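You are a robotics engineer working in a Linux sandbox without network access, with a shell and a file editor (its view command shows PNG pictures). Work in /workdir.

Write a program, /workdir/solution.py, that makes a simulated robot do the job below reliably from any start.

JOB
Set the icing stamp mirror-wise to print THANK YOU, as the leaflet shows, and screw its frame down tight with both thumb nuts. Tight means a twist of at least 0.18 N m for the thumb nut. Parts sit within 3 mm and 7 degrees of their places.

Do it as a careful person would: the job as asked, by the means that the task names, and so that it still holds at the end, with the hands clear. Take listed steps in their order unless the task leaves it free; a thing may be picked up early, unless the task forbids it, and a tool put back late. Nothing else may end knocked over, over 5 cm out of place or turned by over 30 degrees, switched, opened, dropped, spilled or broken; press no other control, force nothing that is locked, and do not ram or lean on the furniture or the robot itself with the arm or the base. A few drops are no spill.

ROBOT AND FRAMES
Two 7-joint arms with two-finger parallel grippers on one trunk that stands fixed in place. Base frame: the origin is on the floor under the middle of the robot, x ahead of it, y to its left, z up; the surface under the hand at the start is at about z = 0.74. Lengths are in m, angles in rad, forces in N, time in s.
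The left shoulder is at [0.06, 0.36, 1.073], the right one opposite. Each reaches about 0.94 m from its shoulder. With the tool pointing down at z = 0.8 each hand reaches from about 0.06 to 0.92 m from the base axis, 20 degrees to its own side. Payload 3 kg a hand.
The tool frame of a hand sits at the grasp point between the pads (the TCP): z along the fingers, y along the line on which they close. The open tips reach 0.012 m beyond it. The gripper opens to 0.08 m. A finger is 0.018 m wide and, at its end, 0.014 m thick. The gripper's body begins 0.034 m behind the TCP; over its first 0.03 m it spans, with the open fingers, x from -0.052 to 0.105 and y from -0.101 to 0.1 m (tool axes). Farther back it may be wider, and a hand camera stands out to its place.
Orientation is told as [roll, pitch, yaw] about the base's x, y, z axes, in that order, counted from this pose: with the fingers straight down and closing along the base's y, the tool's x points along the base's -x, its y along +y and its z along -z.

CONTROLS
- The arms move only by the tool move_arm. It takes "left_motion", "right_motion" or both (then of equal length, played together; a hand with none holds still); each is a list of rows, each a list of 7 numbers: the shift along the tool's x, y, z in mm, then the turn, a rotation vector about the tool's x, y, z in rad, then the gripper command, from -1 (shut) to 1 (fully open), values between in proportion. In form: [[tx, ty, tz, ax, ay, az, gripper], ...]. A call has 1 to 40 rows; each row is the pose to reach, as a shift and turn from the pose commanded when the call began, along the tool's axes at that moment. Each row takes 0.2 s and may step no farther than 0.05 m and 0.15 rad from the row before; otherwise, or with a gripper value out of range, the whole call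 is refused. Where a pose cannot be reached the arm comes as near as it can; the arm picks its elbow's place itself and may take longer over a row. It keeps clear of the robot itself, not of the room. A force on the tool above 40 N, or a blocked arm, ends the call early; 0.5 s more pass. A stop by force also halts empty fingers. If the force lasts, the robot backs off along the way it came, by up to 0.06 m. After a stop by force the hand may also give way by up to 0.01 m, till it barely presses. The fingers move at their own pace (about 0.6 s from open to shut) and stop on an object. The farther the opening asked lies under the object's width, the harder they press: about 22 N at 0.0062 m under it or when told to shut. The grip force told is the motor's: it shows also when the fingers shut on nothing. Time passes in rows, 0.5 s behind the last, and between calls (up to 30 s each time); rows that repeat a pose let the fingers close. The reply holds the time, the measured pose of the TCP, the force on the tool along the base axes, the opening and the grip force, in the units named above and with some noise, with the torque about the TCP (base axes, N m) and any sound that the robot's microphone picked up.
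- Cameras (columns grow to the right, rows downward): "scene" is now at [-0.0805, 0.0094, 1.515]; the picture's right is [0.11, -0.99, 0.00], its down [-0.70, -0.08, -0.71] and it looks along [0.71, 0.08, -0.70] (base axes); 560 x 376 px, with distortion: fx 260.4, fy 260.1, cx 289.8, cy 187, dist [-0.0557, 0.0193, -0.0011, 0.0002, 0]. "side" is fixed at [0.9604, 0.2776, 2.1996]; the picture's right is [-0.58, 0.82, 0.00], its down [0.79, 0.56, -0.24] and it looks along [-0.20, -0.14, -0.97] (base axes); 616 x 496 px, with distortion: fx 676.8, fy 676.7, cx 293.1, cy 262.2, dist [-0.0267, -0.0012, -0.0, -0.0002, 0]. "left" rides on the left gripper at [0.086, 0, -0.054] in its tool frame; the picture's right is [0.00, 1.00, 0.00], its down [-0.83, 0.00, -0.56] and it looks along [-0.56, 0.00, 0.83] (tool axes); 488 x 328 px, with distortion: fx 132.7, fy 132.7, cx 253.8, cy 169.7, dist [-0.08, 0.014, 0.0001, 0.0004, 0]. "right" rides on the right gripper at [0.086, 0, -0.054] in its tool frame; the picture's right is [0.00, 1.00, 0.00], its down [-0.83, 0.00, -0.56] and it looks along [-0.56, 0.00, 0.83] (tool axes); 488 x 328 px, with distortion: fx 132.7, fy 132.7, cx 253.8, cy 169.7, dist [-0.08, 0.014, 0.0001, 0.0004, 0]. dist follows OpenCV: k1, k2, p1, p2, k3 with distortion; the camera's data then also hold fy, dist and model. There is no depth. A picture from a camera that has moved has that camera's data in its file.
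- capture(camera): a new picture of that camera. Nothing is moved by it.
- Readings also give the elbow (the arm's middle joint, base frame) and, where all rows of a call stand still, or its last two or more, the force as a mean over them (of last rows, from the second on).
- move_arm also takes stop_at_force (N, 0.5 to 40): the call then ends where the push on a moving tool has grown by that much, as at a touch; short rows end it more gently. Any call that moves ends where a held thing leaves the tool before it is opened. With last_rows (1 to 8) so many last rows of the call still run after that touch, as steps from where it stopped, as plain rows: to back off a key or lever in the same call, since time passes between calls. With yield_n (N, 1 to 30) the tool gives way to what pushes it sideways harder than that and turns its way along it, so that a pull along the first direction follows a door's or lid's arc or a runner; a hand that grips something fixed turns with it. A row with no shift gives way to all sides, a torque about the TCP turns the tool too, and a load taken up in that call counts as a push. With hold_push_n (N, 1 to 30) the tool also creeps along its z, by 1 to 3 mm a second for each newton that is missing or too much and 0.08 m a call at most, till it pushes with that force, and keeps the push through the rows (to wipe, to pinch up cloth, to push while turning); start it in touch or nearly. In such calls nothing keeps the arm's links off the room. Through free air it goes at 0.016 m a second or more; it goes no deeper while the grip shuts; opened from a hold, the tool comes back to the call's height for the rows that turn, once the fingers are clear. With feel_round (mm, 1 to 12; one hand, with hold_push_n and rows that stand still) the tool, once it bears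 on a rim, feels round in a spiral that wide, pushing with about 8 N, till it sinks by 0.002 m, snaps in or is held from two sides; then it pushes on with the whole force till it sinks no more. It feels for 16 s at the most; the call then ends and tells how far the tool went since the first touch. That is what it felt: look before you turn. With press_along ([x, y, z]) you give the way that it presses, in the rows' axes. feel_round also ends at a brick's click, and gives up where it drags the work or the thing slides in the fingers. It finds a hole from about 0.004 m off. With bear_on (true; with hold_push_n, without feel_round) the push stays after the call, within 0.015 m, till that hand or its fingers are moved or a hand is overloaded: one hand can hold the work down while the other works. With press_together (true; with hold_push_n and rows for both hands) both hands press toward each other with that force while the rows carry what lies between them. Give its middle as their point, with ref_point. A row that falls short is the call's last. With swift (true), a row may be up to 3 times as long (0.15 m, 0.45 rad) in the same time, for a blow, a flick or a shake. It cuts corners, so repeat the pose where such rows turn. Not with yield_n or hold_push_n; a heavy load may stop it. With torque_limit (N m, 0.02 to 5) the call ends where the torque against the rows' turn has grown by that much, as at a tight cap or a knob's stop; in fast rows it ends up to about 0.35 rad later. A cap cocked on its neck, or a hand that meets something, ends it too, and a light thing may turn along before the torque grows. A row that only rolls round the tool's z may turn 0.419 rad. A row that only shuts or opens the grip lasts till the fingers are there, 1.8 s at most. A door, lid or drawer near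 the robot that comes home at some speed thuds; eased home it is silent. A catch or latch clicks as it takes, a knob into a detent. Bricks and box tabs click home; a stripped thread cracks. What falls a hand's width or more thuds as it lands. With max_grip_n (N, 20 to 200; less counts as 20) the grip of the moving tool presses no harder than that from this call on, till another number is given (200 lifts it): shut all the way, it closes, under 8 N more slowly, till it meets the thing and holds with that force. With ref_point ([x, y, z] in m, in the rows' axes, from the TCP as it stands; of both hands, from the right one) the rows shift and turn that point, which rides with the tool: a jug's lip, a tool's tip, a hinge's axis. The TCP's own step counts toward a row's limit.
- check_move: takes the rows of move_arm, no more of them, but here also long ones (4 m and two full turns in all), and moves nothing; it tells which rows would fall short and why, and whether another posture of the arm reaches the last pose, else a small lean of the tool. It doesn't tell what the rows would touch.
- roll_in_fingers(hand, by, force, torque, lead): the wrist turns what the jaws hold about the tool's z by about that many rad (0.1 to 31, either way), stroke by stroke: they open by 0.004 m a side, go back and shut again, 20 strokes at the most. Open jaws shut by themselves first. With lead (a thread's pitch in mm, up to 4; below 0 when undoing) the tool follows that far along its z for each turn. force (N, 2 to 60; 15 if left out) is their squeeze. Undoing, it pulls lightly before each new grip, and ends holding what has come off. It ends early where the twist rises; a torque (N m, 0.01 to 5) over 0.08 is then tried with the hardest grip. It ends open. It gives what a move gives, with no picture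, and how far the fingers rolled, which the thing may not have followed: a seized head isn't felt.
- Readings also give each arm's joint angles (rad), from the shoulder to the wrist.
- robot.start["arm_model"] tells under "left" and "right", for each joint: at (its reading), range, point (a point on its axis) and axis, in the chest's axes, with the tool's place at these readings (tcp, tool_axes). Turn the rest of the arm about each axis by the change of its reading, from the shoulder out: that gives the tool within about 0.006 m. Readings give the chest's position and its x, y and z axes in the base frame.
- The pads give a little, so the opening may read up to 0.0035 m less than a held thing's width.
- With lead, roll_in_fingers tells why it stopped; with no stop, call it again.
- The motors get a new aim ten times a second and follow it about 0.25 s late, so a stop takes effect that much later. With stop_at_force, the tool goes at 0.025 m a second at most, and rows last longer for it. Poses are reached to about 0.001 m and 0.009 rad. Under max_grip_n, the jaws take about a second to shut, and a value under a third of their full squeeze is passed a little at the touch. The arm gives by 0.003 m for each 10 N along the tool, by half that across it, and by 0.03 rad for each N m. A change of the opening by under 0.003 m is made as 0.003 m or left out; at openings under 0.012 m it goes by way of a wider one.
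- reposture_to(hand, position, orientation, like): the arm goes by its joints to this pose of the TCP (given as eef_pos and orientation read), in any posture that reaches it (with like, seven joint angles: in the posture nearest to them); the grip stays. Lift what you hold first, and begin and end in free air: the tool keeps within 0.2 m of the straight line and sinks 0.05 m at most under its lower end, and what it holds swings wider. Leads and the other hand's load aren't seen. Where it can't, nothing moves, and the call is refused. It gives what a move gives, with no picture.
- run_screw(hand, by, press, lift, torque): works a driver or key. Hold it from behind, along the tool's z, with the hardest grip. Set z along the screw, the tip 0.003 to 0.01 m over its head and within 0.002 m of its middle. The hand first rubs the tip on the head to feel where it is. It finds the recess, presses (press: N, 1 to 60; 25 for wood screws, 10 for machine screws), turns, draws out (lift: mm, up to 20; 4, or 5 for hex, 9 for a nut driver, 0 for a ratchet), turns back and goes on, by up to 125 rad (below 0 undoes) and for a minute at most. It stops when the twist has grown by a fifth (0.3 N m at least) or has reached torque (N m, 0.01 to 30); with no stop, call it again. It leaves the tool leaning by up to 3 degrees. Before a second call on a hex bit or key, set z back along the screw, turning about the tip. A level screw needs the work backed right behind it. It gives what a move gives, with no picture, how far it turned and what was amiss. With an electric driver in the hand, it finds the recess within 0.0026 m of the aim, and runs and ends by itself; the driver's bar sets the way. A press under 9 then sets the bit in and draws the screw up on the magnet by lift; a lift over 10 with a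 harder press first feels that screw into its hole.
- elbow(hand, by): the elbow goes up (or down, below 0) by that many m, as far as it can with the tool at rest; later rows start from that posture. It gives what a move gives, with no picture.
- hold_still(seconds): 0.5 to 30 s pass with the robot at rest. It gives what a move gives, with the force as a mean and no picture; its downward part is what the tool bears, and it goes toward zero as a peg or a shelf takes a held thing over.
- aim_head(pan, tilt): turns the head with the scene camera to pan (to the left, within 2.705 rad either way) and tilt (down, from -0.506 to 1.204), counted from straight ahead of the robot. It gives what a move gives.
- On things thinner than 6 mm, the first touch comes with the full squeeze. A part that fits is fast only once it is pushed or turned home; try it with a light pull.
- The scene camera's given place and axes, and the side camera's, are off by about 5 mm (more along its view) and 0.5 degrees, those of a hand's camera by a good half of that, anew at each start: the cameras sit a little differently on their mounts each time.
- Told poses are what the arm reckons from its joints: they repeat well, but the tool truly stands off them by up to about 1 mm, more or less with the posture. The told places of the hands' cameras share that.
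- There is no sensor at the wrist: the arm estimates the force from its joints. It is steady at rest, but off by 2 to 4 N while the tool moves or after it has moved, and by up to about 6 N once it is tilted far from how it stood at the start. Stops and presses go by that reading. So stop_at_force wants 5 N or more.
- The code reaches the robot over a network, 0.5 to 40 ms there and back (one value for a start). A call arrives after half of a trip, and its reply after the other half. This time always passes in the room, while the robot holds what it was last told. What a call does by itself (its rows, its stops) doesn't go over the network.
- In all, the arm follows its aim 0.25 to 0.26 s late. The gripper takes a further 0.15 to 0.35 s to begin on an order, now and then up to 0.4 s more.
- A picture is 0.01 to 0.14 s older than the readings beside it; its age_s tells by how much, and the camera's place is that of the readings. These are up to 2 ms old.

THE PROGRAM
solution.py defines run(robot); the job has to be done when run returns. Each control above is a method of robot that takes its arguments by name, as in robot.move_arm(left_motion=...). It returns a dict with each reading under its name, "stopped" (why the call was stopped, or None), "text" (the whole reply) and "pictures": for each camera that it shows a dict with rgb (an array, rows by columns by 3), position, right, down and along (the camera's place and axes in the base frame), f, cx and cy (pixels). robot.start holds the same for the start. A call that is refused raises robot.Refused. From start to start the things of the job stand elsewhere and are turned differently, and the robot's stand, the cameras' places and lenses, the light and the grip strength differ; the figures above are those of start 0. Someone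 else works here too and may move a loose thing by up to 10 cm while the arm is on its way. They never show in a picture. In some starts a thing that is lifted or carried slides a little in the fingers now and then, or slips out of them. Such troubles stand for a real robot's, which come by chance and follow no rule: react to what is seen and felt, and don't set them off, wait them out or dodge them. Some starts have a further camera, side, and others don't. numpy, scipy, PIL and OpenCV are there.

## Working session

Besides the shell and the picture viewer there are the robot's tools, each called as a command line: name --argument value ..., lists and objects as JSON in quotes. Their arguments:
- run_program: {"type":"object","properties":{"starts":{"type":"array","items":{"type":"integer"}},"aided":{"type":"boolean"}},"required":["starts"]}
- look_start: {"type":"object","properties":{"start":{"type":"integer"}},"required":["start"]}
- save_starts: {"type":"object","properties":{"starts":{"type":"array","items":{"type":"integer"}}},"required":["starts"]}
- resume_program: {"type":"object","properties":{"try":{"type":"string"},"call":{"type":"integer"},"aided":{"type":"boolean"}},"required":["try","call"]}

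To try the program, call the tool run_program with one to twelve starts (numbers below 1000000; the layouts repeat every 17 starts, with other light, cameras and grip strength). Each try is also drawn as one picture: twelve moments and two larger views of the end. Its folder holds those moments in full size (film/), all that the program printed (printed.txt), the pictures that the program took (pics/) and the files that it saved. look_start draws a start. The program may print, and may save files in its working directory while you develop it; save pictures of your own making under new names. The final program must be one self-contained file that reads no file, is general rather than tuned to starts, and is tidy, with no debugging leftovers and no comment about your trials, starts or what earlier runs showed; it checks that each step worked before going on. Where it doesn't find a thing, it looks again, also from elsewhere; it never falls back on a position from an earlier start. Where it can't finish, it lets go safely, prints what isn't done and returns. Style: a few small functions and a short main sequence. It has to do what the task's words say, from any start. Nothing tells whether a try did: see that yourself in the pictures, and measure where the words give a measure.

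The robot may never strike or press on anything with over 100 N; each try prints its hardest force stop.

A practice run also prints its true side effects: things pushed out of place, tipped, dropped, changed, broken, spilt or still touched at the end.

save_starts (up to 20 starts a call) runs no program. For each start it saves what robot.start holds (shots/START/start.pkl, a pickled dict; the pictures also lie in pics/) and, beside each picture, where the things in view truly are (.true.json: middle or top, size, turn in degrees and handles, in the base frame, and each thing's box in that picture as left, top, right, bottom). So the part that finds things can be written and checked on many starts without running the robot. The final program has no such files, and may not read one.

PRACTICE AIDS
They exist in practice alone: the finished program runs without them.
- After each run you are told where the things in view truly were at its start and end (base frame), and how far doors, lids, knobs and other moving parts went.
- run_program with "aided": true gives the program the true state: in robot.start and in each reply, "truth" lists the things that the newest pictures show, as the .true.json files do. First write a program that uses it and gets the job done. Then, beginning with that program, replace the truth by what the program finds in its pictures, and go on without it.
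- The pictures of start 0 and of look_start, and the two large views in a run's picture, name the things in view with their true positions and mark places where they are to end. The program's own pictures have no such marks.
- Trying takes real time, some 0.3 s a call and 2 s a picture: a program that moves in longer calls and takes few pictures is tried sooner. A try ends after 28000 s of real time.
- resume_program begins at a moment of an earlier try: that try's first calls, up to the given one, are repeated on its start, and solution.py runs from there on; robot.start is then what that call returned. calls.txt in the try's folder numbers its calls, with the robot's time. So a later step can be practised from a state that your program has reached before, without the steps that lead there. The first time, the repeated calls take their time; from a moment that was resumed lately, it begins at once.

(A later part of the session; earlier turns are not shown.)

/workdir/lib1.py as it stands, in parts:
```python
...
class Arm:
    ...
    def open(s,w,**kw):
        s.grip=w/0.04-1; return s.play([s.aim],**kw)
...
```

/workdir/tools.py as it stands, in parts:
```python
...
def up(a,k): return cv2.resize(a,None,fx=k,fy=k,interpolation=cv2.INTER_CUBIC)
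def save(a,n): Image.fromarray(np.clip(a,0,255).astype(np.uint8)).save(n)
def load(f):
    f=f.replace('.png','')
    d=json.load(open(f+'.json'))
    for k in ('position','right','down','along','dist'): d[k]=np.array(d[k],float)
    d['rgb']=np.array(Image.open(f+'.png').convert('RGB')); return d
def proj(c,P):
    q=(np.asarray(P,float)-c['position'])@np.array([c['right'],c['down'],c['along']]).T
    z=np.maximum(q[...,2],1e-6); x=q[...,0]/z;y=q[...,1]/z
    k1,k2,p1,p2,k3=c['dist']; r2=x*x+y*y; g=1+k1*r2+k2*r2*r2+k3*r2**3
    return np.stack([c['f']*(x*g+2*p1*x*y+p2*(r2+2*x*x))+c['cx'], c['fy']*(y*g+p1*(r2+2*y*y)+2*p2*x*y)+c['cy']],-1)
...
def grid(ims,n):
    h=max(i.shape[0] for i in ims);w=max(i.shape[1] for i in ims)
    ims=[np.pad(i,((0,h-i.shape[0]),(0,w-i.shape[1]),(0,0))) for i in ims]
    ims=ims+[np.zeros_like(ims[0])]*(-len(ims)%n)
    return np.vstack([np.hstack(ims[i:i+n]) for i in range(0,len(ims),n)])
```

run_program --starts '[6,7,8,26,10,11,12,13,14,15,16]' --aided true

```text
start 6: the program ran to its end; ended at 143 s after 103 calls; force stops 0; side effects: none; picture: runs/014_start6/film.png
truly, at the start (base frame, m): stamp block middle [0.762, -0.018, 0.771], turned -88.0 degrees; letter t tile middle [0.533, 0.257, 0.764], turned 29.0 degrees; letter h tile middle [0.684, -0.298, 0.764], turned -17.0 degrees; letter a tile middle [0.867, -0.297, 0.764], turned -58.0 degrees; letter n tile middle [0.818, 0.273, 0.764], turned -164.0 degrees; letter k tile middle [0.675, 0.132, 0.764], turned -4.0 degrees; heart tile middle [0.776, -0.215, 0.764], turned 87.0 degrees; letter y tile middle [0.716, 0.127, 0.764], turned -85.0 degrees; letter o tile middle [0.881, 0.284, 0.751], turned -64.0 degrees; letter u tile middle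 [0.715, -0.221, 0.764], turned 145.0 degrees; heart tile middle [0.641, 0.264, 0.764], turned -26.0 degrees; stamp frame middle [0.607, -0.023, 0.771], turned -88.0 degrees; thumb nut middle [0.694, 0.263, 0.757], turned 135.0 degrees; thumb nut middle [0.806, -0.175, 0.757], turned -173.0 degrees; frame rest middle [0.607, -0.023, 0.758], turned -88.0 degrees; blue prep board middle [0.702, -0.02, 0.746], turned -88.0 degrees
truly, at the end (base frame, m): stamp block middle [0.762, -0.018, 0.771], turned -88.0 degrees; letter t tile middle [0.533, 0.257, 0.764], turned 29.0 degrees; letter h tile middle [0.684, -0.298, 0.764], turned -17.0 degrees; letter a tile middle [0.867, -0.297, 0.764], turned -58.0 degrees; letter n tile middle [0.818, 0.273, 0.764], turned -164.0 degrees; letter k tile middle [0.696, 0.178, 0.764], turned -2.0 degrees; heart tile middle [0.776, -0.215, 0.764], turned 87.0 degrees; letter y tile middle [0.716, 0.127, 0.764], turned -85.0 degrees; letter o tile middle [0.881, 0.284, 0.751], turned -64.0 degrees; letter u tile middle [0.715, -0.221, 0.764], turned 145.0 degrees; heart tile middle [0.641, 0.264, 0.764], turned -26.0 degrees; stamp frame middle [0.607, -0.023, 0.771], turned -88.0 degrees; thumb nut middle [0.694, 0.263, 0.757], turned 135.0 degrees; thumb nut middle [0.806, -0.175, 0.757], turned -173.0 degrees; door lever middle [0.389, 0.622, 1.021], turned to -0.0 degrees (shut 0.0, open 40.0); door middle [0.1, 0.622, 0.999], turned to 0.0 degrees (shut 0.0, open 100.0)
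truly, parts that move: door lever turns from 0 (shut) to 40 (open) degrees: -0 at the start, -0 to -0 on the way, -0 at the end; door turns from 0 (shut) to 100 (open) degrees: 0 at the start, 0 to 0 on the way, 0 at the end
46

start 7: the program ran to its end; ended at 159 s after 110 calls; force stops 0; side effects: none; picture: runs/014_start7/film.png
truly, at the start (base frame, m): stamp block middle [0.758, 0.103, 0.771], turned -90.0 degrees; letter t tile middle [0.893, 0.255, 0.751], turned -121.0 degrees; letter h tile middle [0.603, -0.073, 0.764], turned -69.0 degrees; letter a tile middle [0.811, -0.082, 0.764], turned 24.0 degrees; letter n tile middle [0.709, 0.376, 0.764], turned -177.0 degrees; letter k tile middle [0.723, 0.302, 0.764], turned 39.0 degrees; heart tile middle [0.604, -0.238, 0.752], turned -81.0 degrees; letter y tile middle [0.793, -0.179, 0.764], turned -20.0 degrees; letter o tile middle [0.799, 0.273, 0.764], turned -104.0 degrees; letter u tile middle [0.728, -0.154, 0.764], turned 113.0 degrees; heart tile middle [0.756, 0.399, 0.764], turned 147.0 degrees; stamp frame middle [0.603, 0.103, 0.771], turned -90.0 degrees; thumb nut middle [0.554, 0.295, 0.757], turned 8.0 degrees; thumb nut middle [0.715, -0.049, 0.757], turned -87.0 degrees; frame rest middle [0.603, 0.103, 0.758], turned -90.0 degrees; blue prep board middle [0.698, 0.103, 0.746], turned -90.0 degrees
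truly, at the end (base frame, m): stamp block middle [0.758, 0.103, 0.771], turned -90.0 degrees; letter t tile middle [0.893, 0.255, 0.751], turned -121.0 degrees; letter h tile middle [0.603, -0.073, 0.764], turned -69.0 degrees; letter a tile middle [0.811, -0.082, 0.764], turned 24.0 degrees; letter n tile middle [0.709, 0.376, 0.764], turned -177.0 degrees; letter k tile middle [0.723, 0.302, 0.764], turned 39.0 degrees; heart tile middle [0.604, -0.238, 0.752], turned -81.0 degrees; letter y tile middle [0.793, -0.179, 0.764], turned -20.0 degrees; letter o tile middle [0.799, 0.273, 0.764], turned -104.0 degrees; letter u tile middle [0.728, -0.154, 0.764], turned 113.0 degrees; heart tile middle [0.756, 0.399, 0.764], turned 147.0 degrees; stamp frame middle [0.603, 0.103, 0.771], turned -90.0 degrees; thumb nut middle [0.554, 0.295, 0.757], turned 8.0 degrees; thumb nut middle [0.715, -0.049, 0.757], turned -87.0 degrees; door lever middle [0.389, 0.722, 1.021], turned to -0.0 degrees (shut 0.0, open 40.0); frame rest middle [0.603, 0.103, 0.758], turned -90.0 degrees
truly, parts that move: door lever turns from 0 (shut) to 40 (open) degrees: -0 at the start, -0 to -0 on the way, -0 at the end
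50

start 8: the program ran to its end; ended at 151 s after 108 calls; force stops 0; side effects: none; picture: runs/014_start8/film.png
truly, at the start (base frame, m): stamp block middle [0.763, 0.055, 0.771], turned -91.0 degrees; letter t tile middle [0.614, 0.262, 0.764], turned 113.0 degrees; letter h tile middle [0.799, -0.092, 0.764], turned -75.0 degrees; letter a tile middle [0.848, -0.074, 0.764], turned 116.0 degrees; letter n tile middle [0.606, 0.346, 0.764], turned -47.0 degrees; letter k tile middle [0.897, 0.225, 0.75], turned 157.0 degrees; heart tile middle [0.676, -0.097, 0.764], turned 82.0 degrees; letter y tile middle [0.526, 0.05, 0.752], turned 179.0 degrees; letter o tile middle [0.597, 0.2, 0.764], turned 81.0 degrees; letter u tile middle [0.747, -0.293, 0.752], turned -82.0 degrees; heart tile middle [0.701, 0.211, 0.764], turned -108.0 degrees; stamp frame middle [0.608, 0.058, 0.771], turned -91.0 degrees; thumb nut middle [0.796, 0.32, 0.757], turned -97.0 degrees; thumb nut middle [0.862, 0.021, 0.757], turned 63.0 degrees; frame rest middle [0.608, 0.058, 0.758], turned -91.0 degrees; blue prep board middle [0.703, 0.056, 0.746], turned -91.0 degrees
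truly, at the end (base frame, m): stamp block middle [0.763, 0.055, 0.771], turned -91.0 degrees; letter t tile middle [0.614, 0.262, 0.764], turned 113.0 degrees; letter h tile middle [0.799, -0.092, 0.764], turned -75.0 degrees; letter a tile middle [0.848, -0.074, 0.764], turned 116.0 degrees; letter n tile middle [0.606, 0.346, 0.764], turned -47.0 degrees; letter k tile middle [0.897, 0.225, 0.75], turned 157.0 degrees; heart tile middle [0.676, -0.097, 0.764], turned 82.0 degrees; letter y tile middle [0.526, 0.05, 0.752], turned 179.0 degrees; letter o tile middle [0.597, 0.2, 0.764], turned 81.0 degrees; letter u tile middle [0.747, -0.293, 0.752], turned -82.0 degrees; heart tile middle [0.701, 0.211, 0.764], turned -108.0 degrees; stamp frame middle [0.608, 0.058, 0.771], turned -91.0 degrees; thumb nut middle [0.796, 0.32, 0.757], turned -97.0 degrees; thumb nut middle [0.862, 0.021, 0.757], turned 63.0 degrees; door lever middle [0.389, 0.672, 1.021], turned to -0.0 degrees (shut 0.0, open 40.0); frame rest middle [0.608, 0.058, 0.758], turned -91.0 degrees
truly, parts that move: door lever turns from 0 (shut) to 40 (open) degrees: -0 at the start, -0 to -0 on the way, -0 at the end
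49

start 26: the program ran to its end; ended at 168 s after 117 calls; force stops 0; side effects: none; picture: runs/014_start26/film.png
truly, at the start (base frame, m): stamp block middle [0.75, 0.095, 0.771], turned -90.0 degrees; letter t tile middle [0.839, 0.175, 0.764], turned -172.0 degrees; letter h tile middle [0.831, 0.071, 0.764], turned -138.0 degrees; letter a tile middle [0.796, -0.146, 0.764], turned -114.0 degrees; letter n tile middle [0.883, 0.344, 0.751], turned -111.0 degrees; letter k tile middle [0.708, 0.324, 0.764], turned -154.0 degrees; heart tile middle [0.758, -0.057, 0.764], turned 49.0 degrees; letter y tile middle [0.894, -0.13, 0.752], turned 174.0 degrees; letter o tile middle [0.575, 0.304, 0.764], turned -179.0 degrees; letter u tile middle [0.769, -0.227, 0.752], turned 170.0 degrees; heart tile middle [0.673, 0.254, 0.764], turned 64.0 degrees; stamp frame middle [0.595, 0.095, 0.771], turned -90.0 degrees; thumb nut middle [0.751, 0.25, 0.757], turned 3.0 degrees; thumb nut middle [0.832, -0.01, 0.757], turned 170.0 degrees; frame rest middle [0.595, 0.095, 0.758], turned -90.0 degrees; blue prep board middle [0.69, 0.095, 0.746], turned -90.0 degrees
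truly, at the end (base frame, m): stamp block middle [0.75, 0.095, 0.771], turned -90.0 degrees; letter t tile middle [0.839, 0.175, 0.764], turned -172.0 degrees; letter h tile middle [0.831, 0.071, 0.764], turned -138.0 degrees; letter a tile middle [0.796, -0.146, 0.764], turned -114.0 degrees; letter n tile middle [0.883, 0.344, 0.751], turned -111.0 degrees; letter k tile middle [0.708, 0.324, 0.764], turned -154.0 degrees; heart tile middle [0.758, -0.057, 0.764], turned 49.0 degrees; letter y tile middle [0.894, -0.13, 0.752], turned 174.0 degrees; letter o tile middle [0.575, 0.304, 0.764], turned -179.0 degrees; letter u tile middle [0.769, -0.227, 0.752], turned 170.0 degrees; heart tile middle [0.661, 0.348, 0.764], turned 64.0 degrees; stamp frame middle [0.595, 0.095, 0.771], turned -90.0 degrees; thumb nut middle [0.751, 0.25, 0.757], turned 3.0 degrees; thumb nut middle [0.832, -0.01, 0.757], turned 170.0 degrees; door lever middle [0.389, 0.722, 1.021], turned to -0.0 degrees (shut 0.0, open 40.0); frame rest middle [0.595, 0.095, 0.758], turned -90.0 degrees
truly, parts that move: door lever turns from 0 (shut) to 40 (open) degrees: -0 at the start, -0 to -0 on the way, -0 at the end
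53

start 10: the program ran to its end; ended at 146 s after 108 calls; force stops 0; side effects: none; picture: runs/014_start10/film.png
truly, at the start (base frame, m): stamp block middle [0.741, 0.042, 0.771], turned -98.0 degrees; letter t tile middle [0.706, 0.197, 0.764], turned -10.0 degrees; letter h tile middle [0.838, -0.006, 0.764], turned 70.0 degrees; letter a tile middle [0.891, -0.163, 0.75], turned 43.0 degrees; letter n tile middle [0.712, -0.121, 0.764], turned -106.0 degrees; letter k tile middle [0.82, 0.268, 0.764], turned -17.0 degrees; heart tile middle [0.651, -0.226, 0.764], turned 91.0 degrees; letter y tile middle [0.635, -0.144, 0.764], turned -83.0 degrees; letter o tile middle [0.549, 0.252, 0.764], turned -135.0 degrees; letter u tile middle [0.697, -0.335, 0.752], turned 68.0 degrees; heart tile middle [0.618, 0.266, 0.764], turned -5.0 degrees; stamp frame middle [0.608, 0.017, 0.771], turned -92.0 degrees; thumb nut middle [0.75, 0.307, 0.757], turned -178.0 degrees; thumb nut middle [0.829, -0.119, 0.757], turned -141.0 degrees; frame rest middle [0.608, 0.017, 0.758], turned -92.0 degrees; blue prep board middle [0.703, 0.014, 0.746], turned -92.0 degrees
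truly, at the end (base frame, m): stamp block middle [0.741, 0.042, 0.771], turned -98.0 degrees; letter t tile middle [0.706, 0.197, 0.764], turned -10.0 degrees; letter h tile middle [0.838, -0.006, 0.764], turned 70.0 degrees; letter a tile middle [0.891, -0.163, 0.75], turned 43.0 degrees; letter n tile middle [0.712, -0.121, 0.764], turned -106.0 degrees; letter k tile middle [0.82, 0.268, 0.764], turned -17.0 degrees; heart tile middle [0.651, -0.226, 0.764], turned 91.0 degrees; letter y tile middle [0.635, -0.144, 0.764], turned -83.0 degrees; letter o tile middle [0.549, 0.252, 0.764], turned -135.0 degrees; letter u tile middle [0.697, -0.335, 0.752], turned 68.0 degrees; heart tile middle [0.618, 0.266, 0.764], turned -5.0 degrees; stamp frame middle [0.608, 0.017, 0.771], turned -92.0 degrees; thumb nut middle [0.75, 0.307, 0.757], turned -178.0 degrees; thumb nut middle [0.829, -0.119, 0.757], turned -141.0 degrees; door lever middle [0.389, 0.622, 1.021], turned to -0.0 degrees (shut 0.0, open 40.0); door middle [0.1, 0.622, 0.999], turned to 0.0 degrees (shut 0.0, open 100.0)
truly, parts that move: door lever turns from 0 (shut) to 40 (open) degrees: -0 at the start, -0 to -0 on the way, -0 at the end; door turns from 0 (shut) to 100 (open) degrees: 0 at the start, 0 to 0 on the way, 0 at the end
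49

start 11: the program ran to its end; ended at 168 s after 117 calls; force stops 0; side effects: none; picture: runs/014_start11/film.png
truly, at the start (base frame, m): stamp block middle [0.77, 0.09, 0.771], turned -91.0 degrees; letter t tile middle [0.521, 0.373, 0.751], turned -120.0 degrees; letter h tile middle [0.663, -0.202, 0.764], turned -2.0 degrees; letter a tile middle [0.851, -0.032, 0.764], turned -19.0 degrees; letter n tile middle [0.777, 0.295, 0.764], turned 174.0 degrees; letter k tile middle [0.859, 0.038, 0.764], turned -122.0 degrees; heart tile middle [0.64, -0.054, 0.764], turned -38.0 degrees; letter y tile middle [0.519, 0.149, 0.75], turned -10.0 degrees; letter o tile middle [0.838, 0.401, 0.758], turned -39.0 degrees; letter u tile middle [0.697, -0.2, 0.764], turned -2.0 degrees; heart tile middle [0.552, 0.293, 0.764], turned -30.0 degrees; stamp frame middle [0.615, 0.093, 0.771], turned -91.0 degrees; thumb nut middle [0.666, 0.236, 0.757], turned -88.0 degrees; thumb nut middle [0.535, -0.072, 0.753], turned -58.0 degrees; frame rest middle [0.615, 0.093, 0.758], turned -91.0 degrees; blue prep board middle [0.71, 0.091, 0.746], turned -91.0 degrees
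truly, at the end (base frame, m): stamp block middle [0.77, 0.09, 0.771], turned -91.0 degrees; letter t tile middle [0.521, 0.373, 0.751], turned -120.0 degrees; letter h tile middle [0.663, -0.202, 0.764], turned -2.0 degrees; letter a tile middle [0.851, -0.032, 0.764], turned -19.0 degrees; letter n tile middle [0.777, 0.295, 0.764], turned 174.0 degrees; letter k tile middle [0.859, 0.038, 0.764], turned -122.0 degrees; heart tile middle [0.64, -0.054, 0.764], turned -38.0 degrees; letter y tile middle [0.519, 0.149, 0.75], turned -10.0 degrees; letter o tile middle [0.838, 0.401, 0.758], turned -39.0 degrees; letter u tile middle [0.697, -0.2, 0.764], turned -2.0 degrees; heart tile middle [0.552, 0.293, 0.764], turned -30.0 degrees; stamp frame middle [0.615, 0.093, 0.771], turned -91.0 degrees; thumb nut middle [0.666, 0.236, 0.757], turned -88.0 degrees; thumb nut middle [0.535, -0.072, 0.753], turned -58.0 degrees; door lever middle [0.389, 0.722, 1.021], turned to -0.0 degrees (shut 0.0, open 40.0); frame rest middle [0.615, 0.093, 0.758], turned -91.0 degrees
truly, parts that move: door lever turns from 0 (shut) to 40 (open) degrees: -0 at the start, -0 to -0 on the way, -0 at the end
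53

start 12: the program ran to its end; ended at 137 s after 101 calls; force stops 0; side effects: none; picture: runs/014_start12/film.png
truly, at the start (base frame, m): stamp block middle [0.774, 0.044, 0.771], turned 79.0 degrees; letter t tile middle [0.694, 0.238, 0.764], turned 17.0 degrees; letter h tile middle [0.838, -0.317, 0.751], turned -6.0 degrees; letter a tile middle [0.731, -0.111, 0.764], turned -30.0 degrees; letter n tile middle [0.86, 0.285, 0.764], turned 36.0 degrees; letter k tile middle [0.571, 0.19, 0.764], turned -128.0 degrees; heart tile middle [0.716, -0.168, 0.764], turned -112.0 degrees; letter y tile middle [0.574, -0.271, 0.764], turned 40.0 degrees; letter o tile middle [0.676, 0.194, 0.764], turned 69.0 degrees; letter u tile middle [0.765, -0.255, 0.764], turned -106.0 degrees; heart tile middle [0.801, 0.288, 0.764], turned -36.0 degrees; stamp frame middle [0.615, 0.007, 0.771], turned -90.0 degrees; thumb nut middle [0.569, 0.254, 0.757], turned -163.0 degrees; thumb nut middle [0.613, -0.19, 0.757], turned -146.0 degrees; frame rest middle [0.615, 0.007, 0.758], turned -90.0 degrees; blue prep board middle [0.71, 0.008, 0.746], turned -90.0 degrees
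truly, at the end (base frame, m): stamp block middle [0.774, 0.044, 0.771], turned 79.0 degrees; letter t tile middle [0.694, 0.238, 0.764], turned 17.0 degrees; letter h tile middle [0.838, -0.317, 0.751], turned -6.0 degrees; letter a tile middle [0.731, -0.111, 0.764], turned -30.0 degrees; letter n tile middle [0.86, 0.285, 0.764], turned 36.0 degrees; letter k tile middle [0.571, 0.19, 0.764], turned -128.0 degrees; heart tile middle [0.716, -0.168, 0.764], turned -112.0 degrees; letter y tile middle [0.574, -0.271, 0.764], turned 40.0 degrees; letter o tile middle [0.676, 0.194, 0.764], turned 69.0 degrees; letter u tile middle [0.765, -0.255, 0.764], turned -106.0 degrees; heart tile middle [0.801, 0.288, 0.764], turned -36.0 degrees; stamp frame middle [0.615, 0.007, 0.771], turned -90.0 degrees; thumb nut middle [0.569, 0.254, 0.757], turned -163.0 degrees; thumb nut middle [0.613, -0.19, 0.757], turned -146.0 degrees; door lever middle [0.389, 0.622, 1.021], turned to -0.0 degrees (shut 0.0, open 40.0); door middle [0.1, 0.622, 0.999], turned to 0.0 degrees (shut 0.0, open 100.0)
truly, parts that move: door lever turns from 0 (shut) to 40 (open) degrees: -0 at the start, -0 to -0 on the way, -0 at the end; door turns from 0 (shut) to 100 (open) degrees: 0 at the start, 0 to 0 on the way, 0 at the end
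46

start 13: the program ran to its end; ended at 148 s after 110 calls; force stops 0; side effects: none; picture: runs/014_start13/film.png
truly, at the start (base frame, m): stamp block middle [0.758, 0.1, 0.771], turned -90.0 degrees; letter t tile middle [0.571, 0.341, 0.764], turned -163.0 degrees; letter h tile middle [0.856, -0.179, 0.764], turned 101.0 degrees; letter a tile middle [0.768, -0.088, 0.764], turned -92.0 degrees; letter n tile middle [0.638, -0.044, 0.764], turned 66.0 degrees; letter k tile middle [0.662, 0.398, 0.764], turned 88.0 degrees; heart tile middle [0.673, -0.196, 0.764], turned -159.0 degrees; letter y tile middle [0.825, -0.048, 0.764], turned 110.0 degrees; letter o tile middle [0.62, 0.432, 0.751], turned 156.0 degrees; letter u tile middle [0.727, -0.232, 0.752], turned 28.0 degrees; heart tile middle [0.79, 0.264, 0.764], turned -70.0 degrees; stamp frame middle [0.603, 0.099, 0.771], turned -90.0 degrees; thumb nut middle [0.785, 0.323, 0.757], turned -1.0 degrees; thumb nut middle [0.704, -0.049, 0.757], turned 143.0 degrees; frame rest middle [0.603, 0.099, 0.758], turned -90.0 degrees; blue prep board middle [0.698, 0.1, 0.746], turned -90.0 degrees
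truly, at the end (base frame, m): stamp block middle [0.758, 0.1, 0.771], turned -90.0 degrees; letter t tile middle [0.571, 0.341, 0.764], turned -163.0 degrees; letter h tile middle [0.856, -0.179, 0.764], turned 101.0 degrees; letter a tile middle [0.768, -0.088, 0.764], turned -92.0 degrees; letter n tile middle [0.638, -0.044, 0.764], turned 66.0 degrees; letter k tile middle [0.662, 0.398, 0.764], turned 88.0 degrees; heart tile middle [0.673, -0.196, 0.764], turned -159.0 degrees; letter y tile middle [0.825, -0.048, 0.764], turned 110.0 degrees; letter o tile middle [0.62, 0.432, 0.751], turned 156.0 degrees; letter u tile middle [0.727, -0.232, 0.752], turned 28.0 degrees; heart tile middle [0.79, 0.264, 0.764], turned -70.0 degrees; stamp frame middle [0.603, 0.099, 0.771], turned -90.0 degrees; thumb nut middle [0.785, 0.323, 0.757], turned -1.0 degrees; thumb nut middle [0.704, -0.049, 0.757], turned 143.0 degrees; door lever middle [0.389, 0.722, 1.021], turned to -0.0 degrees (shut 0.0, open 40.0); frame rest middle [0.603, 0.099, 0.758], turned -90.0 degrees
truly, parts that move: door lever turns from 0 (shut) to 40 (open) degrees: -0 at the start, -0 to -0 on the way, -0 at the end
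50

start 14: the program ran to its end; ended at 138 s after 103 calls; force stops 0; side effects: none; picture: runs/014_start14/film.png
truly, at the start (base frame, m): stamp block middle [0.779, 0.104, 0.771], turned -91.0 degrees; letter t tile middle [0.838, 0.395, 0.764], turned 72.0 degrees; letter h tile middle [0.873, 0.178, 0.764], turned -74.0 degrees; letter a tile middle [0.802, -0.127, 0.764], turned 114.0 degrees; letter n tile middle [0.623, 0.311, 0.764], turned -174.0 degrees; letter k tile middle [0.863, 0.232, 0.764], turned 26.0 degrees; heart tile middle [0.852, -0.091, 0.764], turned 94.0 degrees; letter y tile middle [0.751, -0.088, 0.764], turned 177.0 degrees; letter o tile middle [0.786, 0.273, 0.764], turned 40.0 degrees; letter u tile middle [0.695, -0.206, 0.758], turned 28.0 degrees; heart tile middle [0.574, 0.367, 0.764], turned 21.0 degrees; stamp frame middle [0.624, 0.108, 0.771], turned -91.0 degrees; thumb nut middle [0.552, 0.256, 0.753], turned -57.0 degrees; thumb nut middle [0.683, -0.083, 0.757], turned -71.0 degrees; frame rest middle [0.624, 0.108, 0.758], turned -91.0 degrees; blue prep board middle [0.719, 0.106, 0.746], turned -91.0 degrees
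truly, at the end (base frame, m): stamp block middle [0.779, 0.104, 0.771], turned -91.0 degrees; letter t tile middle [0.838, 0.395, 0.764], turned 72.0 degrees; letter h tile middle [0.873, 0.178, 0.764], turned -74.0 degrees; letter a tile middle [0.802, -0.127, 0.764], turned 114.0 degrees; letter n tile middle [0.623, 0.311, 0.764], turned -174.0 degrees; letter k tile middle [0.863, 0.232, 0.764], turned 26.0 degrees; heart tile middle [0.852, -0.091, 0.764], turned 94.0 degrees; letter y tile middle [0.751, -0.088, 0.764], turned 177.0 degrees; letter o tile middle [0.786, 0.273, 0.764], turned 40.0 degrees; letter u tile middle [0.606, -0.243, 0.752], turned 38.0 degrees; heart tile middle [0.574, 0.367, 0.764], turned 21.0 degrees; stamp frame middle [0.624, 0.108, 0.771], turned -91.0 degrees; thumb nut middle [0.552, 0.256, 0.753], turned -57.0 degrees; thumb nut middle [0.683, -0.083, 0.757], turned -71.0 degrees; door lever middle [0.389, 0.722, 1.021], turned to -0.0 degrees (shut 0.0, open 40.0); frame rest middle [0.624, 0.108, 0.758], turned -91.0 degrees
truly, parts that move: door lever turns from 0 (shut) to 40 (open) degrees: -0 at the start, -0 to -0 on the way, -0 at the end
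47

start 15: the program ran to its end; ended at 137 s after 99 calls; force stops 0; side effects: none; picture: runs/014_start15/film.png
truly, at the start (base frame, m): stamp block middle [0.757, 0.009, 0.771], turned -89.0 degrees; letter t tile middle [0.703, 0.207, 0.764], turned -103.0 degrees; letter h tile middle [0.603, -0.27, 0.764], turned 171.0 degrees; letter a tile middle [0.579, -0.218, 0.764], turned -131.0 degrees; letter n tile middle [0.53, 0.214, 0.764], turned -52.0 degrees; letter k tile middle [0.699, 0.16, 0.764], turned -111.0 degrees; heart tile middle [0.86, -0.016, 0.764], turned -121.0 degrees; letter y tile middle [0.824, -0.279, 0.764], turned 2.0 degrees; letter o tile middle [0.627, 0.211, 0.764], turned -41.0 degrees; letter u tile middle [0.728, -0.326, 0.752], turned -159.0 degrees; heart tile middle [0.571, 0.275, 0.764], turned -162.0 degrees; stamp frame middle [0.602, 0.005, 0.771], turned -89.0 degrees; thumb nut middle [0.684, 0.303, 0.757], turned 170.0 degrees; thumb nut middle [0.66, -0.16, 0.757], turned 177.0 degrees; frame rest middle [0.602, 0.005, 0.758], turned -89.0 degrees; blue prep board middle [0.697, 0.007, 0.746], turned -89.0 degrees
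truly, at the end (base frame, m): stamp block middle [0.757, 0.009, 0.771], turned -89.0 degrees; letter t tile middle [0.703, 0.207, 0.764], turned -103.0 degrees; letter h tile middle [0.603, -0.27, 0.764], turned 171.0 degrees; letter a tile middle [0.579, -0.218, 0.764], turned -131.0 degrees; letter n tile middle [0.53, 0.214, 0.764], turned -52.0 degrees; letter k tile middle [0.699, 0.16, 0.764], turned -111.0 degrees; heart tile middle [0.86, -0.016, 0.764], turned -121.0 degrees; letter y tile middle [0.824, -0.279, 0.764], turned 2.0 degrees; letter o tile middle [0.627, 0.211, 0.764], turned -41.0 degrees; letter u tile middle [0.728, -0.326, 0.752], turned -159.0 degrees; heart tile middle [0.571, 0.275, 0.764], turned -162.0 degrees; stamp frame middle [0.602, 0.005, 0.771], turned -89.0 degrees; thumb nut middle [0.684, 0.303, 0.757], turned 170.0 degrees; thumb nut middle [0.66, -0.16, 0.757], turned 177.0 degrees; door lever middle [0.389, 0.622, 1.021], turned to -0.0 degrees (shut 0.0, open 40.0); door middle [0.1, 0.622, 0.999], turned to 0.0 degrees (shut 0.0, open 100.0)
truly, parts that move: door lever turns from 0 (shut) to 40 (open) degrees: -0 at the start, -0 to -0 on the way, -0 at the end; door turns from 0 (shut) to 100 (open) degrees: 0 at the start, 0 to 0 on the way, 0 at the end
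45

start 16: the program ran to its end; ended at 150 s after 108 calls; force stops 0; side effects: none; picture: runs/014_start16/film.png
truly, at the start (base frame, m): stamp block middle [0.767, -0.052, 0.771], turned -92.0 degrees; letter t tile middle [0.81, 0.18, 0.764], turned -6.0 degrees; letter h tile middle [0.851, -0.393, 0.751], turned 7.0 degrees; letter a tile middle [0.866, -0.19, 0.764], turned -100.0 degrees; letter n tile middle [0.67, 0.235, 0.764], turned -135.0 degrees; letter k tile middle [0.867, -0.102, 0.764], turned -111.0 degrees; heart tile middle [0.823, -0.21, 0.764], turned 6.0 degrees; letter y tile middle [0.87, -0.055, 0.764], turned 134.0 degrees; letter o tile middle [0.566, 0.179, 0.764], turned -170.0 degrees; letter u tile middle [0.754, -0.329, 0.764], turned 2.0 degrees; heart tile middle [0.778, 0.269, 0.75], turned 94.0 degrees; stamp frame middle [0.612, -0.047, 0.771], turned -92.0 degrees; thumb nut middle [0.743, 0.135, 0.757], turned -165.0 degrees; thumb nut middle [0.69, -0.203, 0.757], turned -129.0 degrees; frame rest middle [0.612, -0.047, 0.758], turned -92.0 degrees; blue prep board middle [0.707, -0.05, 0.746], turned -92.0 degrees
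truly, at the end (base frame, m): stamp block middle [0.767, -0.052, 0.771], turned -92.0 degrees; letter t tile middle [0.81, 0.18, 0.764], turned -6.0 degrees; letter h tile middle [0.851, -0.393, 0.751], turned 7.0 degrees; letter a tile middle [0.866, -0.19, 0.764], turned -100.0 degrees; letter n tile middle [0.67, 0.235, 0.764], turned -135.0 degrees; letter k tile middle [0.867, -0.102, 0.764], turned -111.0 degrees; heart tile middle [0.762, -0.199, 0.764], turned -5.0 degrees; letter y tile middle [0.87, -0.055, 0.764], turned 134.0 degrees; letter o tile middle [0.566, 0.179, 0.764], turned -170.0 degrees; letter u tile middle [0.754, -0.329, 0.764], turned 2.0 degrees; heart tile middle [0.778, 0.269, 0.75], turned 94.0 degrees; stamp frame middle [0.612, -0.047, 0.771], turned -92.0 degrees; thumb nut middle [0.743, 0.135, 0.757], turned -165.0 degrees; thumb nut middle [0.69, -0.203, 0.757], turned -129.0 degrees; door lever middle [0.389, 0.572, 1.021], turned to -0.0 degrees (shut 0.0, open 40.0); door middle [0.1, 0.572, 0.999], turned to -0.0 degrees (shut 0.0, open 100.0)
truly, parts that move: door lever turns from 0 (shut) to 40 (open) degrees: -0 at the start, -0 to -0 on the way, -0 at the end; door turns from 0 (shut) to 100 (open) degrees: -0 at the start, -0 to -0 on the way, -0 at the end
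49
```

```bash
cd /workdir; ls runs
```

```text
002_start0
003_start0
004_start0
005_start0
006_start0
007_start0
008_start0
009_start0
010_start0
011_start0
012_start9
013_start0
013_start1
013_start2
013_start3
013_start4
013_start5
014_start10
014_start11
014_start12
014_start13
014_start14
014_start15
014_start16
014_start26
014_start6
014_start7
014_start8
```

```bash
cd /workdir
cat > data.py <<'EOF'
from tools import *
RUNS=sorted(glob.glob('/workdir/runs/01[34]_start*'),key=lambda r:int(r.split('start')[1])%17)
def shots(i): return pickle.load(open(RUNS[i]+'/shots.pkl','rb'))
def crop(c,p,r=36,k=2):
    u=np.int32(proj(c,p));im=np.pad(c['rgb'],((99,99),(99,99),(0,0)))[u[1]+99-r:u[1]+99+r,u[0]+99-r:u[0]+99+r]
    return up(im,k)
def true_of(c,name,p):
    T=[t for t in c['truth'] if t['name']==name]
    return min(T,key=lambda t:np.linalg.norm(np.array(t['centre'])-p)) if T else None
EOF
cat > t1.py <<'EOF'
from data import *
out=[]
for i in range(17):
    S=shots(i);G={}
    for c in S:
        if isinstance(c['tag'],tuple): G.setdefault(c['tag'],[]).append(c)
    for k,V in G.items():
        t=true_of(V[0],*k)
        if t['tilt']:
            ims=[crop(c,k[1]).copy() for c in V];cv2.putText(ims[0],f"{i} {k[0][:8]} {t['tilt']}",(2,12),0,0.45,(255,255,0))
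            out.append(grid(ims,4))
print(len(out));save(grid(out,3),'v/a.png')
EOF
python3 t1.py
```

```text
29
```

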